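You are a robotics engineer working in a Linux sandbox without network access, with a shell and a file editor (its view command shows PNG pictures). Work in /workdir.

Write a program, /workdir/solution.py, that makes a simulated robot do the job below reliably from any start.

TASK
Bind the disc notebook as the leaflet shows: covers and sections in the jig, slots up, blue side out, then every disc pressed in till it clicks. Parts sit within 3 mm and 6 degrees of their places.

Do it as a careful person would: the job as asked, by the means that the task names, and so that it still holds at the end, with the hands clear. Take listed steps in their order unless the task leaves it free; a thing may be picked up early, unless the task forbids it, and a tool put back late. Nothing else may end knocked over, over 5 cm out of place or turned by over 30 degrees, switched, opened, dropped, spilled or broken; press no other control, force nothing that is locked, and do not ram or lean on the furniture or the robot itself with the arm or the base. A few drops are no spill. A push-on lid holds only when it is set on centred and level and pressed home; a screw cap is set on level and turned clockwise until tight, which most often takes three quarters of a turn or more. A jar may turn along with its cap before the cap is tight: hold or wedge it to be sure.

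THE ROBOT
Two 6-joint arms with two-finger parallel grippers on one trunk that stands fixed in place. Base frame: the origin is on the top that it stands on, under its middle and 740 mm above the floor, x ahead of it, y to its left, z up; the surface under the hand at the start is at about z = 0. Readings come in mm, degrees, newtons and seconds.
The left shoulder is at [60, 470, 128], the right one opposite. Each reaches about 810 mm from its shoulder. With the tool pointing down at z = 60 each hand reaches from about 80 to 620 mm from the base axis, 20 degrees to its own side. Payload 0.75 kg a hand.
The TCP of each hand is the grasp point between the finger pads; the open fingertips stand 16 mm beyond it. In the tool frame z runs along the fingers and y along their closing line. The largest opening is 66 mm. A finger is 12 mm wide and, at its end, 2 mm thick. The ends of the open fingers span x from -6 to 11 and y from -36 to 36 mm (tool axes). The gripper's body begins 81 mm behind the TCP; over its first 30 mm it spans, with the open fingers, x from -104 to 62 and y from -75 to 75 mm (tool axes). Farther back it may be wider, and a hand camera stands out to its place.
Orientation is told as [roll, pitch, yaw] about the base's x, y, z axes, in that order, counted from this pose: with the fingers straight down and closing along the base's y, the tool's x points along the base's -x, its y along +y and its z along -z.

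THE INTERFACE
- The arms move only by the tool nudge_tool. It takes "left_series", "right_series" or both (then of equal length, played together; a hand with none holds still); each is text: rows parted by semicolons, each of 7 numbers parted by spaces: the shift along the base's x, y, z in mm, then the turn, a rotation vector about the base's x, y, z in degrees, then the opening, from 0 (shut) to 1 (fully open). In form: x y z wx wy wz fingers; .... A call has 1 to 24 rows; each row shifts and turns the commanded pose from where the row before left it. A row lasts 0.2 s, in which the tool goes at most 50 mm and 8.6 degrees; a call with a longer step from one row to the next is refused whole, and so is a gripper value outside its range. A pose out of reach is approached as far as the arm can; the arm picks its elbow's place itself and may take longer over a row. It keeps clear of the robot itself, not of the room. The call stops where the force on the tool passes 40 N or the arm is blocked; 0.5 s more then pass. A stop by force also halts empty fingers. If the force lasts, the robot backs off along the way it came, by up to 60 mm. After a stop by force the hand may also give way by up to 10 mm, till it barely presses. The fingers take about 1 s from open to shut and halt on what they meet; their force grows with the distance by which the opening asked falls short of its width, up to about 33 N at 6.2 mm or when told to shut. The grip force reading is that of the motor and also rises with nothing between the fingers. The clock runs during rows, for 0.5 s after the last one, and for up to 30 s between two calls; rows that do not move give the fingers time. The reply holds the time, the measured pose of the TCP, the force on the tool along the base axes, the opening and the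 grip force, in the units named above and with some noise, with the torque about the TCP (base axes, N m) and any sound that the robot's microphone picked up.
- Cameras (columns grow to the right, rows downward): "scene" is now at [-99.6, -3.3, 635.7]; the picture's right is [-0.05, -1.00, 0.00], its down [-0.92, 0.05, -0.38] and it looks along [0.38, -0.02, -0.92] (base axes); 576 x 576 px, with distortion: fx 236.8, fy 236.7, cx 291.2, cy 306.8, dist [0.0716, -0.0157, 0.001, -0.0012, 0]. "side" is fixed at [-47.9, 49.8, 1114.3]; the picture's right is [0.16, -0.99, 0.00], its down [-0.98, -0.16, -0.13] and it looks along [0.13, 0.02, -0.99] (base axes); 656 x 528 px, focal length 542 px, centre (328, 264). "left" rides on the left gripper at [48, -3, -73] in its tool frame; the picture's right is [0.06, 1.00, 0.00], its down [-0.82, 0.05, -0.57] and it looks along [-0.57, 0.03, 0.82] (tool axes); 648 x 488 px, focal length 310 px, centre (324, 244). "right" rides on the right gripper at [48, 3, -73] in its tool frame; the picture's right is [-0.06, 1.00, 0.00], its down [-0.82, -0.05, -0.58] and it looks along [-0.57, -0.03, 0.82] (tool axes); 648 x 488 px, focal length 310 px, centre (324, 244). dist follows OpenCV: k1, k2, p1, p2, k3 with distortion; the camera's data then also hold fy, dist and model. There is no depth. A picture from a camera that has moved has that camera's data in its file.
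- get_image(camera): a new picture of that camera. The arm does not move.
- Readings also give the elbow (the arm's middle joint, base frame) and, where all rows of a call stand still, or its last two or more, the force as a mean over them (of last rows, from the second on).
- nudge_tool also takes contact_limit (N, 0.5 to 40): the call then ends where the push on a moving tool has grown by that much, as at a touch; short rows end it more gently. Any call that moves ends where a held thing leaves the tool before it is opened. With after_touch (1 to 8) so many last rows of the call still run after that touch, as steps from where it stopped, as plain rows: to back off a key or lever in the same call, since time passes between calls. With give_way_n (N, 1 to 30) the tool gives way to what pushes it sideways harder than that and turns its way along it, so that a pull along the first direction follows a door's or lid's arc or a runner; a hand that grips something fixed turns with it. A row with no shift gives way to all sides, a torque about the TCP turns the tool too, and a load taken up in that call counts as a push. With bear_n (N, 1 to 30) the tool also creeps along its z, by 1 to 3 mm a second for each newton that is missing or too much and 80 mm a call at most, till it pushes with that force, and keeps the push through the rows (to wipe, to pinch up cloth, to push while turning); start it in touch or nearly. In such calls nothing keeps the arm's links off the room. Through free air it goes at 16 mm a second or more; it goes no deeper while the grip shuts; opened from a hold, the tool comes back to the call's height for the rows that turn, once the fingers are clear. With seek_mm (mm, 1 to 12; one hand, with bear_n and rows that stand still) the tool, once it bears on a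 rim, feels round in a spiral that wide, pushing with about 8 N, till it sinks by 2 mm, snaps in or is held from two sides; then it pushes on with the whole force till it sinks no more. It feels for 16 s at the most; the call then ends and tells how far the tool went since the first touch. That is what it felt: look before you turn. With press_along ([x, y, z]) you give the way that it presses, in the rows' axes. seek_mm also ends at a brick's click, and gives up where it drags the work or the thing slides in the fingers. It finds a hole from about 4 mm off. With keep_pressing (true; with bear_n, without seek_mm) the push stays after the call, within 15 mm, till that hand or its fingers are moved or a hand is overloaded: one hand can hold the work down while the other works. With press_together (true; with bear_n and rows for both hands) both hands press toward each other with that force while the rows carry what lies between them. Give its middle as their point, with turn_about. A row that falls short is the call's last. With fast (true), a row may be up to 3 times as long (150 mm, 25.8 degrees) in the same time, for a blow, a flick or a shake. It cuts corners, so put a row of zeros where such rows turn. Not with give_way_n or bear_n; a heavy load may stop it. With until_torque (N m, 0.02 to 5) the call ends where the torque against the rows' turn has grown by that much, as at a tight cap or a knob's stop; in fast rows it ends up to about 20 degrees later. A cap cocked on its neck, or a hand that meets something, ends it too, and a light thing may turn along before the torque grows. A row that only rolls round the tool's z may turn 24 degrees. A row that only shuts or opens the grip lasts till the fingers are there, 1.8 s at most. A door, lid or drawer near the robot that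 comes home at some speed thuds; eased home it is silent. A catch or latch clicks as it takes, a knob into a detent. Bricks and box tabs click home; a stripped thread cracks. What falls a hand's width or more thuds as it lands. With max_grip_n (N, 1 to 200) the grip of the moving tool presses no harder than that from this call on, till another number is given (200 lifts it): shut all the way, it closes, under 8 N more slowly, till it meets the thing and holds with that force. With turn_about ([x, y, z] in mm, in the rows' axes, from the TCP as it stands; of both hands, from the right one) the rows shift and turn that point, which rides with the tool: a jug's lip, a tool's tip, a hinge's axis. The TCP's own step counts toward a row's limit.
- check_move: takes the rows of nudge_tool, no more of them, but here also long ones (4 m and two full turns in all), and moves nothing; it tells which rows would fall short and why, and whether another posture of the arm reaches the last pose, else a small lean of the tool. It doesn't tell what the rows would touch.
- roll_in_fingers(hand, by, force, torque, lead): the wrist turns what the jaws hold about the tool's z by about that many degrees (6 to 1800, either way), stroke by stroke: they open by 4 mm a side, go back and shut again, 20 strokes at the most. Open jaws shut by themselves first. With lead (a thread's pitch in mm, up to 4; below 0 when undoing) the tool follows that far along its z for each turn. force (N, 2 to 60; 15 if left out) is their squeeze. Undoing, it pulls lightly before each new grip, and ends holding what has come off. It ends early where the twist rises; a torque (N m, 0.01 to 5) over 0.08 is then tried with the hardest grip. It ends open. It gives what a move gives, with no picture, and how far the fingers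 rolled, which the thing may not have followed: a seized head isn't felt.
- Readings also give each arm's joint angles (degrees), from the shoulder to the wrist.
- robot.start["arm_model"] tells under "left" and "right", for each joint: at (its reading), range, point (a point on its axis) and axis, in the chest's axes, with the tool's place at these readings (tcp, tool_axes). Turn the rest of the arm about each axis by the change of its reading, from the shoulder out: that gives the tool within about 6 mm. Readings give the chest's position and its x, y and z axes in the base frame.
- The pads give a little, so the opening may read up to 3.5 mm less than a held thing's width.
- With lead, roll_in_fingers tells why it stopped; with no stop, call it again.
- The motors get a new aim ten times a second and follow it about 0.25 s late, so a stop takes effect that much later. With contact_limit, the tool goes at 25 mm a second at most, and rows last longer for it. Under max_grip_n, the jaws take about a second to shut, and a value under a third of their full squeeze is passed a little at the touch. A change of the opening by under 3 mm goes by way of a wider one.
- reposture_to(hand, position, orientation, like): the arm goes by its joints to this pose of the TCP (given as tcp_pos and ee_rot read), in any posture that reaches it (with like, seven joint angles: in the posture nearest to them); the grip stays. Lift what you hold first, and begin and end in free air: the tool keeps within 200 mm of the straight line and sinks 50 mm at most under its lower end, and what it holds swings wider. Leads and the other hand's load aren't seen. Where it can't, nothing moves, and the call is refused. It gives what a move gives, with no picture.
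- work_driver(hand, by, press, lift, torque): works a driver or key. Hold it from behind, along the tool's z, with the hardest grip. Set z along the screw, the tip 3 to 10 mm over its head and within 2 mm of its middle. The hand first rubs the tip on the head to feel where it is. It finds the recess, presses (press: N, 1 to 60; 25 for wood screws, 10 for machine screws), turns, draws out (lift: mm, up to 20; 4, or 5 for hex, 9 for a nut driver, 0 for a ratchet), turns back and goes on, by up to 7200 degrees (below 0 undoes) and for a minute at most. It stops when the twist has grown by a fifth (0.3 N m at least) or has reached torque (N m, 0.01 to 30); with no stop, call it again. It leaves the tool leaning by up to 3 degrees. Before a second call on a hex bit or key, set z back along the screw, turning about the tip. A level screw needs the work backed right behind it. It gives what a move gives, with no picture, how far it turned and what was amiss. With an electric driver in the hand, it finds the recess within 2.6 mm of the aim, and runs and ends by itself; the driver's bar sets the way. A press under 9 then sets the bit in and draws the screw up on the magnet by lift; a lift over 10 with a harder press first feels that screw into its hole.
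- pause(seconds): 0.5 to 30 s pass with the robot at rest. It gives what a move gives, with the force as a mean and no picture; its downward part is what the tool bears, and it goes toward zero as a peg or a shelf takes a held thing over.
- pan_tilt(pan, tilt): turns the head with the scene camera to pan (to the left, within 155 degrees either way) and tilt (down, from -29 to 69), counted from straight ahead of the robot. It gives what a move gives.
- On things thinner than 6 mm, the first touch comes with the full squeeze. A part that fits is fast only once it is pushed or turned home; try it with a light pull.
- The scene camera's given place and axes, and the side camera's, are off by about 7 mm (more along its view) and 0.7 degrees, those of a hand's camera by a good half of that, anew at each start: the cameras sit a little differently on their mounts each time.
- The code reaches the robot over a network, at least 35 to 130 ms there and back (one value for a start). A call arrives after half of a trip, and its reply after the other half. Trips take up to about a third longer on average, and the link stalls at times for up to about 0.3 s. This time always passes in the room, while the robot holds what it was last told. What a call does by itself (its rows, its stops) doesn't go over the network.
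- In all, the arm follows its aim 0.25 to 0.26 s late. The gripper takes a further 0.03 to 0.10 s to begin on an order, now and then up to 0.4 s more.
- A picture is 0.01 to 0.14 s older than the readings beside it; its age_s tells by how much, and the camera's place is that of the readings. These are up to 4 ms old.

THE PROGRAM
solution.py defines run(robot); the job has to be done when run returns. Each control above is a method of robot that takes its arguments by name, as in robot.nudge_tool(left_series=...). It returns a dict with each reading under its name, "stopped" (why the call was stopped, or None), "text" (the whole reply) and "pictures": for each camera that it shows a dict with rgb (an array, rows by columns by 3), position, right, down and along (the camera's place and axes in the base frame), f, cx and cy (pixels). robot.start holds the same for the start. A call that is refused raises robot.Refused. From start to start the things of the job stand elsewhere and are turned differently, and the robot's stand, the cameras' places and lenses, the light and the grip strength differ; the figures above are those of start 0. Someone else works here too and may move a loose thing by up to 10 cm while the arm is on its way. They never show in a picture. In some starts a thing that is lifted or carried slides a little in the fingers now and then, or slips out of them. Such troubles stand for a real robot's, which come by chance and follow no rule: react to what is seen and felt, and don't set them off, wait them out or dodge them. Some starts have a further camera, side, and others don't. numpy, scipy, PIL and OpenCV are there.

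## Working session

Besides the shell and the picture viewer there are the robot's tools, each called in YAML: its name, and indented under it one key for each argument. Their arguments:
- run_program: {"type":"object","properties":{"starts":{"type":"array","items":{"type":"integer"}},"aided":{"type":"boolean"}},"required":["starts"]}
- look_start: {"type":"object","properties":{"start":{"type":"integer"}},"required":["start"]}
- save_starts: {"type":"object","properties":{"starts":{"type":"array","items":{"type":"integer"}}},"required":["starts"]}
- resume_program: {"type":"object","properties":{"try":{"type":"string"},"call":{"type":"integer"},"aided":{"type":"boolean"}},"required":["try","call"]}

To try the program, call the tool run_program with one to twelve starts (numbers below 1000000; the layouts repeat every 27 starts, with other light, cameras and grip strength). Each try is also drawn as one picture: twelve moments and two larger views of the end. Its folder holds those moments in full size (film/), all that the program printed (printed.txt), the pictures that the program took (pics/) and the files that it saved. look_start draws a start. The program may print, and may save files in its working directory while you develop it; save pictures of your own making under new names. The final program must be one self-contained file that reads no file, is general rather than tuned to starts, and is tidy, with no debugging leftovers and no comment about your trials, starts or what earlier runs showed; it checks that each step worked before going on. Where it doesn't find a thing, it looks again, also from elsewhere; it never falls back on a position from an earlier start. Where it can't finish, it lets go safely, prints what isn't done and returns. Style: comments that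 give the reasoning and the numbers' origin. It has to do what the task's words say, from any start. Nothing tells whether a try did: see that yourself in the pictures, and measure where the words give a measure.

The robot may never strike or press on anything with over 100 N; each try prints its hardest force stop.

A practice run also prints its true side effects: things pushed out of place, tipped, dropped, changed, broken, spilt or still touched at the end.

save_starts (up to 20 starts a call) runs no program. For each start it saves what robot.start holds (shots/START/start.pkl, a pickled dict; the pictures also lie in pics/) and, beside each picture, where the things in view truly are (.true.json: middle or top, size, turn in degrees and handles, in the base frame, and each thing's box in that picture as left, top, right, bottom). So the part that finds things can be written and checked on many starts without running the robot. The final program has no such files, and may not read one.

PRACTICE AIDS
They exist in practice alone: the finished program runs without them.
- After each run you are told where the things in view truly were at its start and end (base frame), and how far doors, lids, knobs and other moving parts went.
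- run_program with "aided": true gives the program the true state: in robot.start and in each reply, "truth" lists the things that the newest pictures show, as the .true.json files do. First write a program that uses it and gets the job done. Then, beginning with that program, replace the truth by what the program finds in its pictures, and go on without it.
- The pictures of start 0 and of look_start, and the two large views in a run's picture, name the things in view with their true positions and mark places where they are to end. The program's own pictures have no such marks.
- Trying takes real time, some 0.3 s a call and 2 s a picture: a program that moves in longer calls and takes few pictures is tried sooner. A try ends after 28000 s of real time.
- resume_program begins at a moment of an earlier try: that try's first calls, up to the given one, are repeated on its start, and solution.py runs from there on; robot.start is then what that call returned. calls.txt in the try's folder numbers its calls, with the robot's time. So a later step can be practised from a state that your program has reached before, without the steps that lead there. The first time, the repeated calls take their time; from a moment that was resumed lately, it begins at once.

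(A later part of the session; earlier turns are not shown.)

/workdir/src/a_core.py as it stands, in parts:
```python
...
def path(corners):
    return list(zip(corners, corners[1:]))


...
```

View /workdir/dev/look_7009.png

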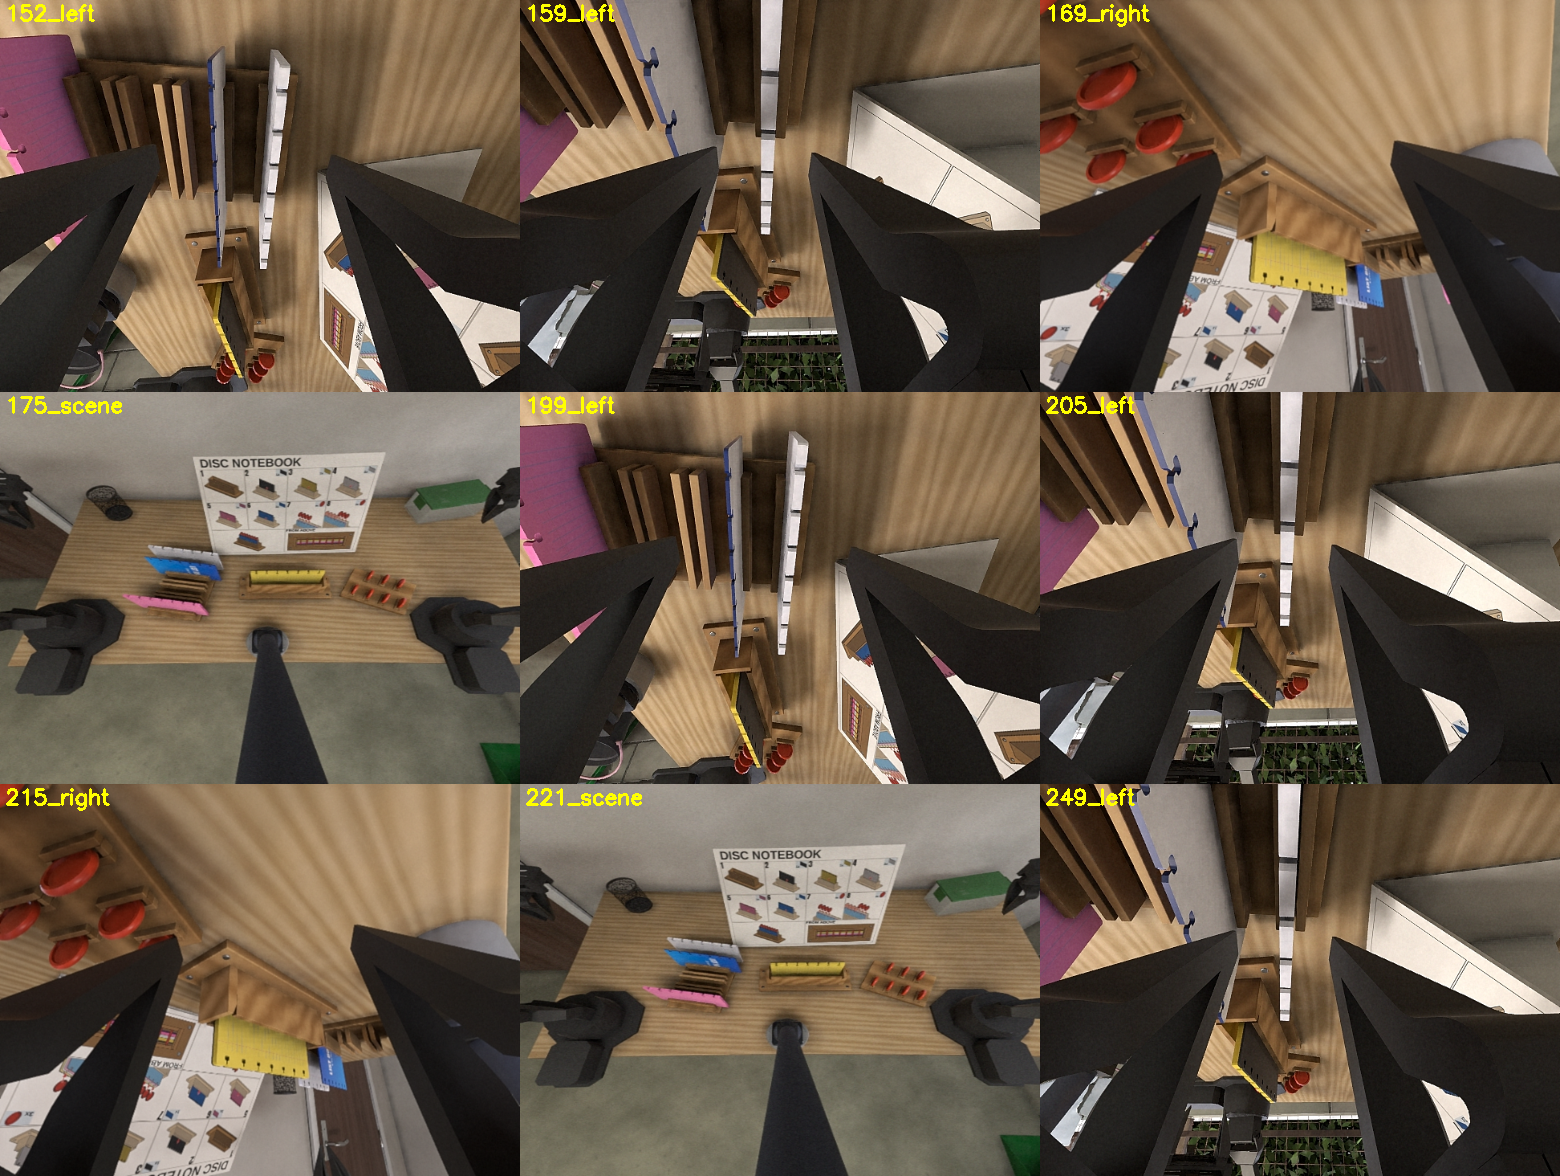

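run_program:
  starts: [7013,7014,7015,7016,7017,7018,7019,7020,7021,7022,7023,7024]

```text
start 7013: the program ran to its end; ended at 889 s after 466 calls; force stops 0; side effects: none; picture: runs/060_start7013/film.png
truly, at the start (base frame, mm): black back cover middle [112.0, 244.0, 62.0], turned -88.0 degrees; yellow leaf section middle [158.0, 245.0, 62.0], turned -88.0 degrees; white leaf section middle [248.0, 248.0, 62.0], turned -88.0 degrees; pink leaf section middle [68.0, 242.0, 62.0], turned -88.0 degrees; blue front cover middle [204.0, 247.0, 62.0], turned -88.0 degrees; binding disc middle [20.0, -122.0, 32.0], turned -90.0 degrees; binding disc middle [21.0, -162.0, 32.0], turned -90.0 degrees; binding disc middle [21.0, -202.0, 32.0], turned -90.0 degrees; binding disc middle [21.0, -242.0, 32.0], turned -90.0 degrees; binding disc middle [90.0, -141.0, 32.0], turned -90.0 degrees; binding disc middle [91.0, -181.0, 32.0], turned -90.0 degrees; binding disc middle [91.0, -221.0, 32.0], turned -90.0 degrees; disc notebook leaflet middle [408.0, -107.0, 133.0], turned -80.0 degrees; sheet rack middle [158.0, 245.0, 21.0], turned -88.0 degrees; disc stand middle [54.0, -181.0, 11.0], turned -90.0 degrees
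truly, at the end (base frame, mm): black back cover middle [217.0, -50.0, 62.0], turned -90.0 degrees; yellow leaf section middle [210.0, -50.0, 62.0], turned -90.0 degrees; white leaf section middle [204.0, -50.0, 62.0], turned -90.0 degrees; pink leaf section middle [198.0, -50.0, 62.0], turned -90.0 degrees; blue front cover middle [194.0, -50.0, 62.0], turned -90.0 degrees; binding disc middle [204.0, -125.0, 120.0], turned -90.0 degrees; binding disc middle [204.0, 0.0, 120.0], turned -90.0 degrees; binding disc middle [204.0, -50.0, 120.0], turned -90.0 degrees; binding disc middle [204.0, -100.0, 120.0], turned -90.0 degrees; binding disc middle [204.0, 25.0, 120.0], turned -90.0 degrees; binding disc middle [204.0, -25.0, 120.0], turned -90.0 degrees; binding disc middle [204.0, -75.0, 120.0], turned -90.0 degrees; sheet rack middle [156.0, 245.0, 21.0], turned -88.0 degrees; left clip middle [540.0, -453.0, 64.0], turned to -0.0 degrees (shut 0.0, open 100.0); box lid middle [560.0, -550.0, 78.0], turned -78.0 degrees; pen pot middle [560.0, 470.0, 49.0], turned -90.0 degrees
truly, parts that move: left clip turns from 0 (shut) to 100 (open) degrees: -0 at the start, -0 to -0 on the way, -0 at the end
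The notebook is bound: five sheets in order, blue side out, and seven discs clicked in.

start 7014: the program ran to its end; ended at 826 s after 450 calls; force stops 0; side effects: none; picture: runs/060_start7014/film.png
truly, at the start (base frame, mm): black back cover middle [71.0, 256.0, 62.0], turned -83.0 degrees; yellow leaf section middle [117.0, 262.0, 62.0], turned -83.0 degrees; white leaf section middle [206.0, 272.0, 62.0], turned -83.0 degrees; pink leaf section middle [27.0, 251.0, 62.0], turned -83.0 degrees; blue front cover middle [163.0, 267.0, 62.0], turned -83.0 degrees; binding disc middle [161.0, -235.0, 32.0], turned -126.0 degrees; binding disc middle [138.0, -267.0, 32.0], turned -126.0 degrees; binding disc middle [114.0, -300.0, 32.0], turned -126.0 degrees; binding disc middle [91.0, -332.0, 32.0], turned -126.0 degrees; binding disc middle [206.0, -291.0, 32.0], turned -126.0 degrees; binding disc middle [183.0, -324.0, 32.0], turned -126.0 degrees; binding disc middle [160.0, -357.0, 32.0], turned -126.0 degrees; disc notebook leaflet middle [429.0, -28.0, 133.0], turned -87.0 degrees; disc stand middle [153.0, -303.0, 11.0], turned -126.0 degrees; sheet rack middle [117.0, 262.0, 21.0], turned -83.0 degrees; left clip middle [489.0, -403.0, 64.0], turned to -0.0 degrees (shut 0.0, open 100.0)
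truly, at the end (base frame, mm): black back cover middle [167.0, 0.0, 62.0], turned -90.0 degrees; yellow leaf section middle [160.0, 0.0, 62.0], turned -90.0 degrees; white leaf section middle [154.0, 0.0, 62.0], turned -90.0 degrees; pink leaf section middle [148.0, 0.0, 62.0], turned -90.0 degrees; blue front cover middle [144.0, 0.0, 62.0], turned -90.0 degrees; binding disc middle [154.0, -75.0, 120.0], turned -90.0 degrees; binding disc middle [154.0, 50.0, 120.0], turned -90.0 degrees; binding disc middle [154.0, 0.0, 120.0], turned -90.0 degrees; binding disc middle [154.0, -50.0, 120.0], turned -90.0 degrees; binding disc middle [154.0, 75.0, 120.0], turned -91.0 degrees; binding disc middle [154.0, 25.0, 120.0], turned -90.0 degrees; binding disc middle [154.0, -25.0, 120.0], turned -90.0 degrees; left clip middle [489.0, -403.0, 64.0], turned to -0.0 degrees (shut 0.0, open 100.0); disc stand middle [162.0, -287.0, 11.0], turned -123.0 degrees; box lid middle [510.0, -500.0, 78.0], turned -78.0 degrees; sheet rack middle [117.0, 262.0, 21.0], turned -83.0 degrees
truly, parts that move: left clip turns from 0 (shut) to 100 (open) degrees: -0 at the start, -0 to -0 on the way, -0 at the end
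The notebook is bound: five sheets in order, blue side out, and seven discs clicked in.

start 7015: the program ran to its end; ended at 862 s after 482 calls; force stops 0; side effects: none; picture: runs/060_start7015/film.png
truly, at the start (base frame, mm): black back cover middle [36.0, 262.0, 62.0], turned -101.0 degrees; yellow leaf section middle [82.0, 252.0, 62.0], turned -101.0 degrees; white leaf section middle [170.0, 235.0, 62.0], turned -101.0 degrees; pink leaf section middle [-7.0, 270.0, 62.0], turned -101.0 degrees; blue front cover middle [127.0, 243.0, 62.0], turned -101.0 degrees; binding disc middle [45.0, -227.0, 32.0], turned -94.0 degrees; binding disc middle [43.0, -267.0, 32.0], turned -94.0 degrees; binding disc middle [40.0, -307.0, 32.0], turned -94.0 degrees; binding disc middle [38.0, -347.0, 32.0], turned -94.0 degrees; binding disc middle [114.0, -251.0, 32.0], turned -94.0 degrees; binding disc middle [111.0, -291.0, 32.0], turned -94.0 degrees; binding disc middle [109.0, -331.0, 32.0], turned -94.0 degrees; disc notebook leaflet middle [374.0, -106.0, 133.0], turned -76.0 degrees; disc stand middle [75.0, -289.0, 11.0], turned -94.0 degrees; sheet rack middle [82.0, 252.0, 21.0], turned -101.0 degrees; left clip middle [489.0, -453.0, 64.0], turned to -0.0 degrees (shut 0.0, open 100.0)
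truly, at the end (base frame, mm): black back cover middle [165.0, -50.0, 62.0], turned -90.0 degrees; yellow leaf section middle [161.0, -50.0, 62.0], turned -90.0 degrees; white leaf section middle [155.0, -50.0, 62.0], turned -90.0 degrees; pink leaf section middle [148.0, -50.0, 62.0], turned -90.0 degrees; blue front cover middle [144.0, -50.0, 62.0], turned -90.0 degrees; binding disc middle [154.0, -125.0, 120.0], turned -90.0 degrees; binding disc middle [155.0, 0.0, 120.0], turned -90.0 degrees; binding disc middle [155.0, -50.0, 120.0], turned -90.0 degrees; binding disc middle [154.0, -100.0, 120.0], turned -90.0 degrees; binding disc middle [155.0, 25.0, 120.0], turned -90.0 degrees; binding disc middle [155.0, -25.0, 120.0], turned -90.0 degrees; binding disc middle [154.0, -75.0, 120.0], turned -90.0 degrees; left clip middle [489.0, -453.0, 64.0], turned to -0.0 degrees (shut 0.0, open 100.0); box lid middle [510.0, -550.0, 78.0], turned -78.0 degrees; pen pot middle [510.0, 470.0, 49.0], turned -90.0 degrees; clip box middle [510.0, -550.0, 38.0], turned -78.0 degrees
truly, parts that move: left clip turns from 0 (shut) to 100 (open) degrees: -0 at the start, -0 to -0 on the way, -0 at the end
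The notebook is bound: five sheets in order, blue side out, and seven discs clicked in.

start 7016: the program ran to its end; ended at 802 s after 449 calls; force stops 0; side effects: none; picture: runs/060_start7016/film.png
truly, at the start (base frame, mm): black back cover middle [64.0, 213.0, 62.0], turned -59.0 degrees; yellow leaf section middle [104.0, 237.0, 62.0], turned -59.0 degrees; white leaf section middle [181.0, 283.0, 62.0], turned -59.0 degrees; pink leaf section middle [27.0, 191.0, 62.0], turned -59.0 degrees; blue front cover middle [144.0, 261.0, 62.0], turned -59.0 degrees; binding disc middle [197.0, -226.0, 32.0], turned -92.0 degrees; binding disc middle [196.0, -266.0, 32.0], turned -92.0 degrees; binding disc middle [195.0, -306.0, 32.0], turned -92.0 degrees; binding disc middle [194.0, -346.0, 32.0], turned -92.0 degrees; binding disc middle [267.0, -248.0, 32.0], turned -92.0 degrees; binding disc middle [266.0, -288.0, 32.0], turned -92.0 degrees; binding disc middle [265.0, -328.0, 32.0], turned -92.0 degrees; left clip middle [540.0, -453.0, 64.0], turned to -0.0 degrees (shut 0.0, open 100.0); disc notebook leaflet middle [460.0, -167.0, 133.0], turned -75.0 degrees; box lid middle [560.0, -550.0, 78.0], turned -78.0 degrees; disc stand middle [230.0, -287.0, 11.0], turned -92.0 degrees
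truly, at the end (base frame, mm): black back cover middle [217.0, -50.0, 62.0], turned -90.0 degrees; yellow leaf section middle [210.0, -50.0, 62.0], turned -90.0 degrees; white leaf section middle [204.0, -50.0, 62.0], turned -90.0 degrees; pink leaf section middle [198.0, -50.0, 62.0], turned -90.0 degrees; blue front cover middle [194.0, -50.0, 62.0], turned -90.0 degrees; binding disc middle [204.0, 25.0, 120.0], turned -90.0 degrees; binding disc middle [204.0, -50.0, 120.0], turned -90.0 degrees; binding disc middle [204.0, -75.0, 120.0], turned -90.0 degrees; binding disc middle [204.0, -100.0, 120.0], turned -90.0 degrees; binding disc middle [204.0, -125.0, 120.0], turned -90.0 degrees; binding disc middle [204.0, 0.0, 120.0], turned -90.0 degrees; binding disc middle [204.0, -25.0, 120.0], turned -90.0 degrees; disc stand middle [230.0, -285.0, 11.0], turned -92.0 degrees; left clip middle [540.0, -453.0, 64.0], turned to -0.0 degrees (shut 0.0, open 100.0); sheet rack middle [104.0, 237.0, 21.0], turned -59.0 degrees; box lid middle [560.0, -550.0, 78.0], turned -78.0 degrees
truly, parts that move: left clip turns from 0 (shut) to 100 (open) degrees: -0 at the start, -0 to -0 on the way, -0 at the end
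The notebook is bound: five sheets in order, blue side out, and seven discs clicked in.

start 7017: the program ran to its end; ended at 856 s after 479 calls; force stops 0; side effects: none; picture: runs/060_start7017/film.png
truly, at the start (base frame, mm): black back cover middle [45.0, 194.0, 62.0], turned -81.0 degrees; yellow leaf section middle [91.0, 202.0, 62.0], turned -81.0 degrees; white leaf section middle [180.0, 215.0, 62.0], turned -81.0 degrees; pink leaf section middle [2.0, 188.0, 62.0], turned -81.0 degrees; blue front cover middle [137.0, 209.0, 62.0], turned -81.0 degrees; binding disc middle [59.0, -202.0, 32.0], turned -72.0 degrees; binding disc middle [71.0, -240.0, 32.0], turned -72.0 degrees; binding disc middle [84.0, -278.0, 32.0], turned -72.0 degrees; binding disc middle [96.0, -316.0, 32.0], turned -72.0 degrees; binding disc middle [132.0, -199.0, 32.0], turned -72.0 degrees; binding disc middle [144.0, -237.0, 32.0], turned -72.0 degrees; binding disc middle [156.0, -275.0, 32.0], turned -72.0 degrees; disc notebook leaflet middle [458.0, 18.0, 133.0], turned -88.0 degrees; disc stand middle [110.0, -248.0, 11.0], turned -72.0 degrees; left clip middle [539.0, -453.0, 64.0], turned to -0.0 degrees (shut 0.0, open 100.0); sheet rack middle [91.0, 202.0, 21.0], turned -81.0 degrees
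truly, at the end (base frame, mm): black back cover middle [216.0, -50.0, 62.0], turned -90.0 degrees; yellow leaf section middle [211.0, -50.0, 62.0], turned -90.0 degrees; white leaf section middle [205.0, -50.0, 62.0], turned -90.0 degrees; pink leaf section middle [198.0, -50.0, 62.0], turned -90.0 degrees; blue front cover middle [194.0, -49.0, 62.0], turned -90.0 degrees; binding disc middle [205.0, 25.0, 120.0], turned -90.0 degrees; binding disc middle [205.0, -25.0, 120.0], turned -90.0 degrees; binding disc middle [205.0, -75.0, 120.0], turned -90.0 degrees; binding disc middle [205.0, -100.0, 120.0], turned -90.0 degrees; binding disc middle [205.0, -125.0, 120.0], turned -90.0 degrees; binding disc middle [205.0, 0.0, 120.0], turned -90.0 degrees; binding disc middle [205.0, -50.0, 120.0], turned -90.0 degrees; left clip middle [539.0, -453.0, 64.0], turned to -0.0 degrees (shut 0.0, open 100.0); disc stand middle [106.0, -237.0, 11.0], turned -74.0 degrees; box lid middle [560.0, -550.0, 78.0], turned -78.0 degrees; pen pot middle [560.0, 470.0, 49.0], turned -90.0 degrees
truly, parts that move: left clip turns from 0 (shut) to 100 (open) degrees: -0 at the start, -0 to -0 on the way, -0 at the end
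The notebook is bound: five sheets in order, blue side out, and seven discs clicked in.

start 7018: the program ran to its end; ended at 794 s after 437 calls; force stops 0; side effects: none; picture: runs/060_start7018/film.png
truly, at the start (base frame, mm): black back cover middle [47.0, 282.0, 62.0], turned -109.0 degrees; yellow leaf section middle [91.0, 266.0, 62.0], turned -109.0 degrees; white leaf section middle [176.0, 237.0, 62.0], turned -109.0 degrees; pink leaf section middle [-1.0, 276.0, 62.0], turned -109.0 degrees; blue front cover middle [135.0, 251.0, 62.0], turned -109.0 degrees; binding disc middle [48.0, -192.0, 32.0], turned -123.0 degrees; binding disc middle [27.0, -226.0, 32.0], turned -123.0 degrees; binding disc middle [5.0, -260.0, 32.0], turned -123.0 degrees; binding disc middle [-16.0, -293.0, 32.0], turned -123.0 degrees; binding disc middle [96.0, -247.0, 32.0], turned -123.0 degrees; binding disc middle [75.0, -280.0, 32.0], turned -123.0 degrees; binding disc middle [53.0, -314.0, 32.0], turned -123.0 degrees; box lid middle [510.0, -500.0, 78.0], turned -78.0 degrees; left clip middle [489.0, -403.0, 64.0], turned to -0.0 degrees (shut 0.0, open 100.0); clip box middle [510.0, -500.0, 38.0], turned -78.0 degrees; right clip middle [531.0, -597.0, 64.0], turned to -0.0 degrees (shut 0.0, open 100.0)
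truly, at the end (base frame, mm): black back cover middle [167.0, 0.0, 62.0], turned -90.0 degrees; yellow leaf section middle [160.0, 0.0, 62.0], turned -90.0 degrees; white leaf section middle [154.0, 0.0, 62.0], turned -90.0 degrees; pink leaf section middle [148.0, 0.0, 62.0], turned -90.0 degrees; blue front cover middle [144.0, 0.0, 62.0], turned -90.0 degrees; binding disc middle [154.0, -75.0, 120.0], turned -90.0 degrees; binding disc middle [154.0, 75.0, 120.0], turned -90.0 degrees; binding disc middle [154.0, 25.0, 120.0], turned -90.0 degrees; binding disc middle [154.0, 0.0, 120.0], turned -90.0 degrees; binding disc middle [154.0, 50.0, 120.0], turned -90.0 degrees; binding disc middle [154.0, -25.0, 120.0], turned -90.0 degrees; binding disc middle [154.0, -50.0, 120.0], turned -90.0 degrees; left clip middle [489.0, -403.0, 64.0], turned to -0.0 degrees (shut 0.0, open 100.0); box lid middle [510.0, -500.0, 78.0], turned -78.0 degrees; pen pot middle [510.0, 520.0, 49.0], turned -90.0 degrees; sheet rack middle [90.0, 267.0, 21.0], turned -109.0 degrees
truly, parts that move: left clip turns from 0 (shut) to 100 (open) degrees: -0 at the start, -0 to -0 on the way, -0 at the end; right clip turns from 0 (shut) to 100 (open) degrees: -0 at the start, -0 to -0 on the way, -0 at the end
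The notebook is bound: five sheets in order, blue side out, and seven discs clicked in.

start 7019: the program ran to its end; ended at 856 s after 489 calls; force stops 0; side effects: none; picture: runs/060_start7019/film.png
truly, at the start (base frame, mm): black back cover middle [144.0, 226.0, 62.0], turned -98.0 degrees; yellow leaf section middle [190.0, 220.0, 62.0], turned -98.0 degrees; white leaf section middle [279.0, 208.0, 62.0], turned -98.0 degrees; pink leaf section middle [101.0, 232.0, 62.0], turned -98.0 degrees; blue front cover middle [236.0, 214.0, 62.0], turned -98.0 degrees; binding disc middle [152.0, -224.0, 32.0], turned -91.0 degrees; binding disc middle [151.0, -264.0, 32.0], turned -91.0 degrees; binding disc middle [150.0, -304.0, 32.0], turned -91.0 degrees; binding disc middle [149.0, -344.0, 32.0], turned -91.0 degrees; binding disc middle [221.0, -246.0, 32.0], turned -91.0 degrees; binding disc middle [220.0, -286.0, 32.0], turned -91.0 degrees; binding disc middle [219.0, -326.0, 32.0], turned -91.0 degrees; disc notebook leaflet middle [426.0, -99.0, 133.0], turned -88.0 degrees; sheet rack middle [190.0, 220.0, 21.0], turned -98.0 degrees; disc stand middle [184.0, -285.0, 11.0], turned -91.0 degrees; left clip middle [539.0, -453.0, 64.0], turned to -0.0 degrees (shut 0.0, open 100.0)
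truly, at the end (base frame, mm): black back cover middle [216.0, -50.0, 62.0], turned -90.0 degrees; yellow leaf section middle [212.0, -50.0, 62.0], turned -90.0 degrees; white leaf section middle [204.0, -50.0, 62.0], turned -90.0 degrees; pink leaf section middle [198.0, -50.0, 62.0], turned -90.0 degrees; blue front cover middle [194.0, -50.0, 62.0], turned -90.0 degrees; binding disc middle [205.0, 25.0, 120.0], turned -90.0 degrees; binding disc middle [204.0, -25.0, 120.0], turned -90.0 degrees; binding disc middle [204.0, -75.0, 120.0], turned -90.0 degrees; binding disc middle [204.0, -100.0, 120.0], turned -90.0 degrees; binding disc middle [204.0, -125.0, 120.0], turned -90.0 degrees; binding disc middle [204.0, 0.0, 120.0], turned -90.0 degrees; binding disc middle [204.0, -50.0, 120.0], turned -90.0 degrees; disc stand middle [192.0, -267.0, 11.0], turned -95.0 degrees; sheet rack middle [188.0, 221.0, 21.0], turned -98.0 degrees; left clip middle [539.0, -453.0, 64.0], turned to -0.0 degrees (shut 0.0, open 100.0); box lid middle [560.0, -550.0, 78.0], turned -78.0 degrees
truly, parts that move: left clip turns from 0 (shut) to 100 (open) degrees: -0 at the start, -0 to -0 on the way, -0 at the end
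The yellow sheet slipped out of the hand.
The notebook is bound: five sheets in order, blue side out, and seven discs clicked in.

start 7020: the program ran to its end; ended at 861 s after 506 calls; force stops 0; side effects: none; picture: runs/060_start7020/film.png
truly, at the start (base frame, mm): black back cover middle [48.0, 201.0, 62.0], turned -86.0 degrees; yellow leaf section middle [94.0, 204.0, 62.0], turned -86.0 degrees; white leaf section middle [184.0, 210.0, 62.0], turned -86.0 degrees; pink leaf section middle [4.0, 198.0, 62.0], turned -86.0 degrees; blue front cover middle [140.0, 207.0, 62.0], turned -86.0 degrees; binding disc middle [72.0, -222.0, 32.0], turned -111.0 degrees; binding disc middle [58.0, -259.0, 32.0], turned -111.0 degrees; binding disc middle [43.0, -296.0, 32.0], turned -111.0 degrees; binding disc middle [29.0, -334.0, 32.0], turned -111.0 degrees; binding disc middle [130.0, -266.0, 32.0], turned -111.0 degrees; binding disc middle [116.0, -303.0, 32.0], turned -111.0 degrees; binding disc middle [101.0, -340.0, 32.0], turned -111.0 degrees; pen pot middle [560.0, 470.0, 49.0], turned -90.0 degrees; disc notebook leaflet middle [472.0, -106.0, 133.0], turned -105.0 degrees; left clip middle [540.0, -453.0, 64.0], turned to -0.0 degrees (shut 0.0, open 100.0); disc stand middle [82.0, -290.0, 11.0], turned -111.0 degrees
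truly, at the end (base frame, mm): black back cover middle [216.0, -50.0, 62.0], turned -90.0 degrees; yellow leaf section middle [212.0, -50.0, 62.0], turned -90.0 degrees; white leaf section middle [206.0, -50.0, 62.0], turned -90.0 degrees; pink leaf section middle [200.0, -50.0, 62.0], turned -90.0 degrees; blue front cover middle [193.0, -49.0, 62.0], turned -90.0 degrees; binding disc middle [206.0, -125.0, 120.0], turned -90.0 degrees; binding disc middle [206.0, 0.0, 120.0], turned -90.0 degrees; binding disc middle [206.0, -50.0, 120.0], turned -90.0 degrees; binding disc middle [206.0, -100.0, 120.0], turned -90.0 degrees; binding disc middle [206.0, 25.0, 120.0], turned -90.0 degrees; binding disc middle [206.0, -25.0, 120.0], turned -90.0 degrees; binding disc middle [206.0, -75.0, 120.0], turned -90.0 degrees; left clip middle [540.0, -453.0, 64.0], turned to -0.0 degrees (shut 0.0, open 100.0); disc stand middle [88.0, -274.0, 11.0], turned -105.0 degrees; box lid middle [560.0, -550.0, 78.0], turned -78.0 degrees; sheet rack middle [95.0, 204.0, 21.0], turned -86.0 degrees
truly, parts that move: left clip turns from 0 (shut) to 100 (open) degrees: -0 at the start, -0 to -0 on the way, -0 at the end
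The white sheet slipped out of the hand.
The notebook is bound: five sheets in order, blue side out, and seven discs clicked in.

start 7021: the program ran to its end; ended at 815 s after 438 calls; force stops 0; side effects: none; picture: runs/060_start7021/film.png
truly, at the start (base frame, mm): black back cover middle [41.0, 176.0, 62.0], turned -61.0 degrees; yellow leaf section middle [82.0, 198.0, 62.0], turned -61.0 degrees; white leaf section middle [161.0, 241.0, 62.0], turned -61.0 degrees; pink leaf section middle [3.0, 156.0, 62.0], turned -61.0 degrees; blue front cover middle [123.0, 221.0, 62.0], turned -61.0 degrees; binding disc middle [241.0, -262.0, 32.0], turned -108.0 degrees; binding disc middle [229.0, -300.0, 32.0], turned -108.0 degrees; binding disc middle [216.0, -338.0, 32.0], turned -108.0 degrees; binding disc middle [204.0, -376.0, 32.0], turned -108.0 degrees; binding disc middle [301.0, -302.0, 32.0], turned -108.0 degrees; binding disc middle [289.0, -340.0, 32.0], turned -108.0 degrees; binding disc middle [277.0, -378.0, 32.0], turned -108.0 degrees; pen pot middle [510.0, 470.0, 49.0], turned -90.0 degrees; disc stand middle [255.0, -329.0, 11.0], turned -108.0 degrees; left clip middle [489.0, -453.0, 64.0], turned to -0.0 degrees (shut 0.0, open 100.0); box lid middle [510.0, -550.0, 78.0], turned -78.0 degrees
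truly, at the end (base frame, mm): black back cover middle [165.0, -50.0, 62.0], turned -90.0 degrees; yellow leaf section middle [160.0, -50.0, 62.0], turned -90.0 degrees; white leaf section middle [154.0, -50.0, 62.0], turned -90.0 degrees; pink leaf section middle [148.0, -50.0, 62.0], turned -90.0 degrees; blue front cover middle [144.0, -50.0, 62.0], turned -90.0 degrees; binding disc middle [154.0, 25.0, 120.0], turned -90.0 degrees; binding disc middle [154.0, -25.0, 120.0], turned -90.0 degrees; binding disc middle [154.0, -75.0, 120.0], turned -90.0 degrees; binding disc middle [154.0, -100.0, 120.0], turned -90.0 degrees; binding disc middle [154.0, -125.0, 120.0], turned -90.0 degrees; binding disc middle [154.0, 0.0, 120.0], turned -90.0 degrees; binding disc middle [154.0, -50.0, 120.0], turned -90.0 degrees; disc stand middle [256.0, -326.0, 11.0], turned -108.0 degrees; left clip middle [489.0, -453.0, 64.0], turned to -0.0 degrees (shut 0.0, open 100.0); box lid middle [510.0, -550.0, 78.0], turned -78.0 degrees; pen pot middle [510.0, 470.0, 49.0], turned -90.0 degrees
truly, parts that move: left clip turns from 0 (shut) to 100 (open) degrees: -0 at the start, -0 to -0 on the way, -0 at the end
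The notebook is bound: five sheets in order, blue side out, and seven discs clicked in.

start 7022: the program ran to its end; ended at 847 s after 467 calls; force stops 0; side effects: none; picture: runs/060_start7022/film.png
truly, at the start (base frame, mm): black back cover middle [101.0, 256.0, 62.0], turned -75.0 degrees; yellow leaf section middle [146.0, 268.0, 62.0], turned -75.0 degrees; white leaf section middle [233.0, 291.0, 62.0], turned -75.0 degrees; pink leaf section middle [59.0, 245.0, 62.0], turned -75.0 degrees; blue front cover middle [190.0, 280.0, 62.0], turned -75.0 degrees; binding disc middle [65.0, -226.0, 32.0], turned -96.0 degrees; binding disc middle [61.0, -265.0, 32.0], turned -96.0 degrees; binding disc middle [56.0, -305.0, 32.0], turned -96.0 degrees; binding disc middle [52.0, -345.0, 32.0], turned -96.0 degrees; binding disc middle [132.0, -253.0, 32.0], turned -96.0 degrees; binding disc middle [128.0, -293.0, 32.0], turned -96.0 degrees; binding disc middle [124.0, -333.0, 32.0], turned -96.0 degrees; disc notebook leaflet middle [422.0, 38.0, 133.0], turned -93.0 degrees; sheet rack middle [146.0, 268.0, 21.0], turned -75.0 degrees; left clip middle [490.0, -403.0, 64.0], turned to -0.0 degrees (shut 0.0, open 100.0); disc stand middle [92.0, -289.0, 11.0], turned -96.0 degrees
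truly, at the end (base frame, mm): black back cover middle [167.0, 0.0, 62.0], turned -90.0 degrees; yellow leaf section middle [161.0, 1.0, 62.0], turned -90.0 degrees; white leaf section middle [154.0, 0.0, 62.0], turned -90.0 degrees; pink leaf section middle [148.0, 1.0, 62.0], turned -90.0 degrees; blue front cover middle [144.0, 0.0, 62.0], turned -90.0 degrees; binding disc middle [154.0, -75.0, 120.0], turned -90.0 degrees; binding disc middle [154.0, 50.0, 120.0], turned -90.0 degrees; binding disc middle [154.0, 0.0, 120.0], turned -90.0 degrees; binding disc middle [154.0, -50.0, 120.0], turned -90.0 degrees; binding disc middle [154.0, 75.0, 120.0], turned -90.0 degrees; binding disc middle [154.0, 25.0, 120.0], turned -90.0 degrees; binding disc middle [154.0, -25.0, 120.0], turned -90.0 degrees; left clip middle [490.0, -403.0, 64.0], turned to -0.0 degrees (shut 0.0, open 100.0); box lid middle [510.0, -500.0, 78.0], turned -78.0 degrees; sheet rack middle [146.0, 268.0, 21.0], turned -75.0 degrees; clip box middle [510.0, -500.0, 38.0], turned -78.0 degrees
truly, parts that move: left clip turns from 0 (shut) to 100 (open) degrees: -0 at the start, -0 to -0 on the way, -0 at the end
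The notebook is bound: five sheets in order, blue side out, and seven discs clicked in.

start 7023: the program ran to its end; ended at 826 s after 465 calls; force stops 0; side effects: none; picture: runs/060_start7023/film.png
truly, at the start (base frame, mm): black back cover middle [149.0, 211.0, 62.0], turned -67.0 degrees; yellow leaf section middle [191.0, 229.0, 62.0], turned -67.0 degrees; white leaf section middle [274.0, 264.0, 62.0], turned -67.0 degrees; pink leaf section middle [108.0, 194.0, 62.0], turned -67.0 degrees; blue front cover middle [234.0, 247.0, 62.0], turned -67.0 degrees; binding disc middle [45.0, -199.0, 32.0], turned -72.0 degrees; binding disc middle [57.0, -237.0, 32.0], turned -72.0 degrees; binding disc middle [70.0, -275.0, 32.0], turned -72.0 degrees; binding disc middle [82.0, -313.0, 32.0], turned -72.0 degrees; binding disc middle [118.0, -196.0, 32.0], turned -72.0 degrees; binding disc middle [130.0, -234.0, 32.0], turned -72.0 degrees; binding disc middle [143.0, -272.0, 32.0], turned -72.0 degrees; disc notebook leaflet middle [393.0, -125.0, 133.0], turned -97.0 degrees; sheet rack middle [191.0, 229.0, 21.0], turned -67.0 degrees; disc stand middle [96.0, -245.0, 11.0], turned -72.0 degrees; left clip middle [540.0, -453.0, 64.0], turned to -0.0 degrees (shut 0.0, open 100.0)
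truly, at the end (base frame, mm): black back cover middle [217.0, -50.0, 62.0], turned -90.0 degrees; yellow leaf section middle [210.0, -49.0, 62.0], turned -90.0 degrees; white leaf section middle [204.0, -49.0, 62.0], turned -90.0 degrees; pink leaf section middle [198.0, -49.0, 62.0], turned -90.0 degrees; blue front cover middle [194.0, -49.0, 62.0], turned -90.0 degrees; binding disc middle [204.0, 26.0, 120.0], turned -90.0 degrees; binding disc middle [204.0, -24.0, 120.0], turned -90.0 degrees; binding disc middle [204.0, -74.0, 120.0], turned -90.0 degrees; binding disc middle [204.0, -99.0, 120.0], turned -90.0 degrees; binding disc middle [204.0, -124.0, 120.0], turned -90.0 degrees; binding disc middle [204.0, 1.0, 120.0], turned -90.0 degrees; binding disc middle [204.0, -49.0, 120.0], turned -90.0 degrees; sheet rack middle [191.0, 229.0, 21.0], turned -67.0 degrees; left clip middle [540.0, -453.0, 64.0], turned to -0.0 degrees (shut 0.0, open 100.0); box lid middle [560.0, -550.0, 78.0], turned -78.0 degrees; disc stand middle [92.0, -230.0, 11.0], turned -74.0 degrees
truly, parts that move: left clip turns from 0 (shut) to 100 (open) degrees: -0 at the start, -0 to -0 on the way, -0 at the end
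The notebook is bound: five sheets in order, blue side out, and seven discs clicked in.

start 7024: the program ran to its end; ended at 862 s after 485 calls; force stops 0; side effects: none; picture: runs/060_start7024/film.png
truly, at the start (base frame, mm): black back cover middle [77.0, 164.0, 62.0], turned -58.0 degrees; yellow leaf section middle [116.0, 189.0, 62.0], turned -58.0 degrees; white leaf section middle [193.0, 236.0, 62.0], turned -58.0 degrees; pink leaf section middle [40.0, 141.0, 62.0], turned -58.0 degrees; blue front cover middle [156.0, 213.0, 62.0], turned -58.0 degrees; binding disc middle [134.0, -246.0, 32.0], turned -99.0 degrees; binding disc middle [128.0, -286.0, 32.0], turned -99.0 degrees; binding disc middle [122.0, -325.0, 32.0], turned -99.0 degrees; binding disc middle [117.0, -365.0, 32.0], turned -99.0 degrees; binding disc middle [201.0, -276.0, 32.0], turned -99.0 degrees; binding disc middle [195.0, -316.0, 32.0], turned -99.0 degrees; binding disc middle [189.0, -355.0, 32.0], turned -99.0 degrees; pen pot middle [560.0, 470.0, 49.0], turned -90.0 degrees; disc stand middle [159.0, -310.0, 11.0], turned -99.0 degrees; left clip middle [540.0, -453.0, 64.0], turned to -0.0 degrees (shut 0.0, open 100.0); box lid middle [560.0, -550.0, 78.0], turned -78.0 degrees
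truly, at the end (base frame, mm): black back cover middle [217.0, -50.0, 62.0], turned -90.0 degrees; yellow leaf section middle [210.0, -49.0, 62.0], turned -90.0 degrees; white leaf section middle [204.0, -50.0, 62.0], turned -90.0 degrees; pink leaf section middle [198.0, -49.0, 62.0], turned -90.0 degrees; blue front cover middle [194.0, -49.0, 62.0], turned -90.0 degrees; binding disc middle [204.0, 25.0, 120.0], turned -90.0 degrees; binding disc middle [204.0, -25.0, 120.0], turned -90.0 degrees; binding disc middle [204.0, -75.0, 120.0], turned -90.0 degrees; binding disc middle [204.0, -100.0, 120.0], turned -90.0 degrees; binding disc middle [204.0, -125.0, 120.0], turned -90.0 degrees; binding disc middle [204.0, 0.0, 120.0], turned -90.0 degrees; binding disc middle [204.0, -50.0, 120.0], turned -90.0 degrees; disc stand middle [175.0, -295.0, 11.0], turned -105.0 degrees; left clip middle [540.0, -453.0, 64.0], turned to -0.0 degrees (shut 0.0, open 100.0); box lid middle [560.0, -550.0, 78.0], turned -78.0 degrees; pen pot middle [560.0, 470.0, 49.0], turned -90.0 degrees
truly, parts that move: left clip turns from 0 (shut) to 100 (open) degrees: -0 at the start, -0 to -0 on the way, -0 at the end
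The notebook is bound: five sheets in order, blue side out, and seven discs clicked in.
```

run_program:
  starts: [7025,7026,7027]

```text
start 7025: the program ran to its end; ended at 953 s after 521 calls; force stops 0; side effects: none; picture: runs/061_start7025/film.png
truly, at the start (base frame, mm): black back cover middle [99.0, 255.0, 62.0], turned -77.0 degrees; yellow leaf section middle [144.0, 265.0, 62.0], turned -77.0 degrees; white leaf section middle [232.0, 285.0, 62.0], turned -77.0 degrees; pink leaf section middle [57.0, 246.0, 62.0], turned -77.0 degrees; blue front cover middle [190.0, 275.0, 62.0], turned -77.0 degrees; binding disc middle [-25.0, -210.0, 32.0], turned -58.0 degrees; binding disc middle [-4.0, -244.0, 32.0], turned -58.0 degrees; binding disc middle [17.0, -278.0, 32.0], turned -58.0 degrees; binding disc middle [38.0, -312.0, 32.0], turned -58.0 degrees; binding disc middle [44.0, -190.0, 32.0], turned -58.0 degrees; binding disc middle [66.0, -224.0, 32.0], turned -58.0 degrees; binding disc middle [87.0, -258.0, 32.0], turned -58.0 degrees; disc notebook leaflet middle [407.0, 18.0, 133.0], turned -91.0 degrees; sheet rack middle [144.0, 265.0, 21.0], turned -77.0 degrees; pen pot middle [510.0, 520.0, 49.0], turned -90.0 degrees; left clip middle [489.0, -403.0, 64.0], turned to -0.0 degrees (shut 0.0, open 100.0)
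truly, at the end (base frame, mm): black back cover middle [165.0, 1.0, 62.0], turned -90.0 degrees; yellow leaf section middle [161.0, 1.0, 62.0], turned -90.0 degrees; white leaf section middle [154.0, 0.0, 62.0], turned -90.0 degrees; pink leaf section middle [148.0, 0.0, 62.0], turned -90.0 degrees; blue front cover middle [144.0, 0.0, 62.0], turned -90.0 degrees; binding disc middle [154.0, 75.0, 120.0], turned -90.0 degrees; binding disc middle [154.0, 25.0, 120.0], turned -90.0 degrees; binding disc middle [154.0, -25.0, 120.0], turned -90.0 degrees; binding disc middle [154.0, -50.0, 120.0], turned -90.0 degrees; binding disc middle [154.0, -75.0, 120.0], turned -90.0 degrees; binding disc middle [154.0, 50.0, 120.0], turned -90.0 degrees; binding disc middle [154.0, 0.0, 120.0], turned -90.0 degrees; left clip middle [489.0, -403.0, 64.0], turned to -0.0 degrees (shut 0.0, open 100.0); box lid middle [510.0, -500.0, 78.0], turned -78.0 degrees; sheet rack middle [144.0, 265.0, 21.0], turned -77.0 degrees; pen pot middle [510.0, 520.0, 49.0], turned -90.0 degrees
truly, parts that move: left clip turns from 0 (shut) to 100 (open) degrees: -0 at the start, -0 to -0 on the way, -0 at the end
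The white sheet slipped out of the hand.
The notebook is bound: five sheets in order, blue side out, and seven discs clicked in.

start 7026: the program ran to its end; ended at 880 s after 483 calls; force stops 0; side effects: none; picture: runs/061_start7026/film.png
truly, at the start (base frame, mm): black back cover middle [107.0, 220.0, 62.0], turned -91.0 degrees; yellow leaf section middle [154.0, 220.0, 62.0], turned -91.0 degrees; white leaf section middle [244.0, 218.0, 62.0], turned -91.0 degrees; pink leaf section middle [64.0, 221.0, 62.0], turned -91.0 degrees; blue front cover middle [200.0, 219.0, 62.0], turned -91.0 degrees; binding disc middle [187.0, -246.0, 32.0], turned -97.0 degrees; binding disc middle [182.0, -286.0, 32.0], turned -97.0 degrees; binding disc middle [176.0, -325.0, 32.0], turned -97.0 degrees; binding disc middle [171.0, -365.0, 32.0], turned -97.0 degrees; binding disc middle [254.0, -275.0, 32.0], turned -97.0 degrees; binding disc middle [248.0, -315.0, 32.0], turned -97.0 degrees; binding disc middle [243.0, -354.0, 32.0], turned -97.0 degrees; disc notebook leaflet middle [441.0, 47.0, 133.0], turned -95.0 degrees; disc stand middle [213.0, -310.0, 11.0], turned -97.0 degrees; sheet rack middle [154.0, 220.0, 21.0], turned -91.0 degrees; left clip middle [540.0, -453.0, 64.0], turned to -0.0 degrees (shut 0.0, open 100.0)
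truly, at the end (base frame, mm): black back cover middle [217.0, -50.0, 62.0], turned -90.0 degrees; yellow leaf section middle [211.0, -49.0, 62.0], turned -90.0 degrees; white leaf section middle [204.0, -49.0, 62.0], turned -90.0 degrees; pink leaf section middle [198.0, -49.0, 62.0], turned -90.0 degrees; blue front cover middle [194.0, -49.0, 62.0], turned -90.0 degrees; binding disc middle [204.0, 26.0, 120.0], turned -90.0 degrees; binding disc middle [204.0, -24.0, 120.0], turned -90.0 degrees; binding disc middle [204.0, -74.0, 120.0], turned -90.0 degrees; binding disc middle [204.0, -99.0, 120.0], turned -90.0 degrees; binding disc middle [204.0, -124.0, 120.0], turned -90.0 degrees; binding disc middle [204.0, 1.0, 120.0], turned -90.0 degrees; binding disc middle [204.0, -49.0, 120.0], turned -90.0 degrees; disc stand middle [216.0, -311.0, 11.0], turned -99.0 degrees; sheet rack middle [154.0, 220.0, 21.0], turned -91.0 degrees; left clip middle [540.0, -453.0, 64.0], turned to -0.0 degrees (shut 0.0, open 100.0); box lid middle [560.0, -550.0, 78.0], turned -78.0 degrees
truly, parts that move: left clip turns from 0 (shut) to 100 (open) degrees: -0 at the start, -0 to -0 on the way, -0 at the end
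The notebook is bound: five sheets in order, blue side out, and seven discs clicked in.

start 7027: the program ran to its end; ended at 852 s after 483 calls; force stops 0; side effects: none; picture: runs/061_start7027/film.png
truly, at the start (base frame, mm): black back cover middle [165.0, 210.0, 62.0], turned -92.0 degrees; yellow leaf section middle [211.0, 208.0, 62.0], turned -92.0 degrees; white leaf section middle [301.0, 206.0, 62.0], turned -92.0 degrees; pink leaf section middle [121.0, 211.0, 62.0], turned -92.0 degrees; blue front cover middle [257.0, 207.0, 62.0], turned -92.0 degrees; binding disc middle [24.0, -130.0, 32.0], turned -96.0 degrees; binding disc middle [20.0, -170.0, 32.0], turned -96.0 degrees; binding disc middle [16.0, -210.0, 32.0], turned -96.0 degrees; binding disc middle [12.0, -249.0, 32.0], turned -96.0 degrees; binding disc middle [92.0, -157.0, 32.0], turned -96.0 degrees; binding disc middle [88.0, -197.0, 32.0], turned -96.0 degrees; binding disc middle [83.0, -237.0, 32.0], turned -96.0 degrees; disc notebook leaflet middle [414.0, -153.0, 133.0], turned -99.0 degrees; sheet rack middle [211.0, 208.0, 21.0], turned -92.0 degrees; disc stand middle [52.0, -193.0, 11.0], turned -96.0 degrees
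truly, at the end (base frame, mm): black back cover middle [215.0, -50.0, 62.0], turned -90.0 degrees; yellow leaf section middle [211.0, -50.0, 62.0], turned -90.0 degrees; white leaf section middle [204.0, -50.0, 62.0], turned -90.0 degrees; pink leaf section middle [198.0, -50.0, 62.0], turned -90.0 degrees; blue front cover middle [194.0, -50.0, 62.0], turned -90.0 degrees; binding disc middle [204.0, -125.0, 120.0], turned -90.0 degrees; binding disc middle [204.0, 0.0, 120.0], turned -90.0 degrees; binding disc middle [204.0, -50.0, 120.0], turned -90.0 degrees; binding disc middle [204.0, -100.0, 120.0], turned -90.0 degrees; binding disc middle [204.0, 25.0, 120.0], turned -90.0 degrees; binding disc middle [204.0, -25.0, 120.0], turned -90.0 degrees; binding disc middle [204.0, -75.0, 120.0], turned -90.0 degrees; sheet rack middle [211.0, 208.0, 21.0], turned -92.0 degrees; left clip middle [540.0, -453.0, 64.0], turned to -0.0 degrees (shut 0.0, open 100.0); box lid middle [560.0, -550.0, 78.0], turned -78.0 degrees; pen pot middle [560.0, 470.0, 49.0], turned -90.0 degrees
truly, parts that move: left clip turns from 0 (shut) to 100 (open) degrees: -0 at the start, -0 to -0 on the way, -0 at the end
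The pink sheet slipped out of the hand.
The notebook is bound: five sheets in order, blue side out, and seven discs clicked in.
```

View /workdir/runs/059_start7005/film.png

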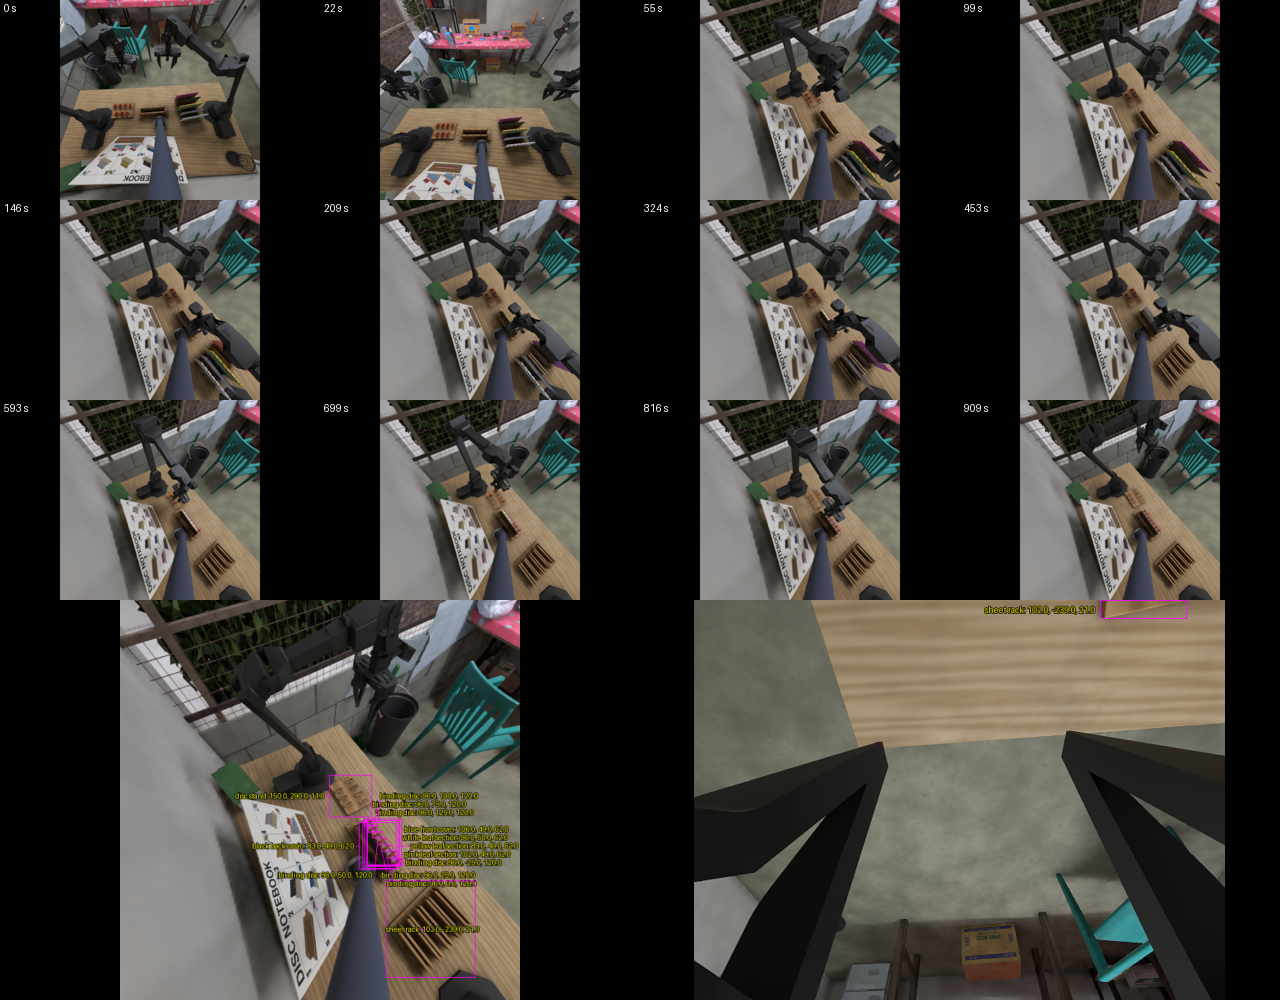

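```bash
cd /workdir && python3 - <<'E'
import cv2, numpy as np, glob, os
ims=[]
for r in ('059_start7010','060_start7019','060_start7020'):
    fs=sorted(glob.glob(f'runs/{r}/pics/*_scene.png'))
    print(r,[os.path.basename(f) for f in fs])
    f=[f for f in fs if int(os.path.basename(f)[:3])>80][0]
    im=cv2.imread(f)[130:400,90:490]; im=cv2.resize(im,(800,540),interpolation=cv2.INTER_CUBIC)
    cv2.putText(im,r+' '+os.path.basename(f),(5,20),0,0.7,(0,255,255),2); ims.append(im)
ims.append(np.zeros_like(ims[0]))
cv2.imwrite('dev/look_slips.png',np.vstack([np.hstack(ims[:2]),np.hstack(ims[2:])]))
E
```

```text
059_start7010 ['000_scene.png', '007_scene.png', '181_scene.png']
060_start7019 ['000_scene.png', '008_scene.png', '129_scene.png']
060_start7020 ['000_scene.png', '006_scene.png', '172_scene.png']
```

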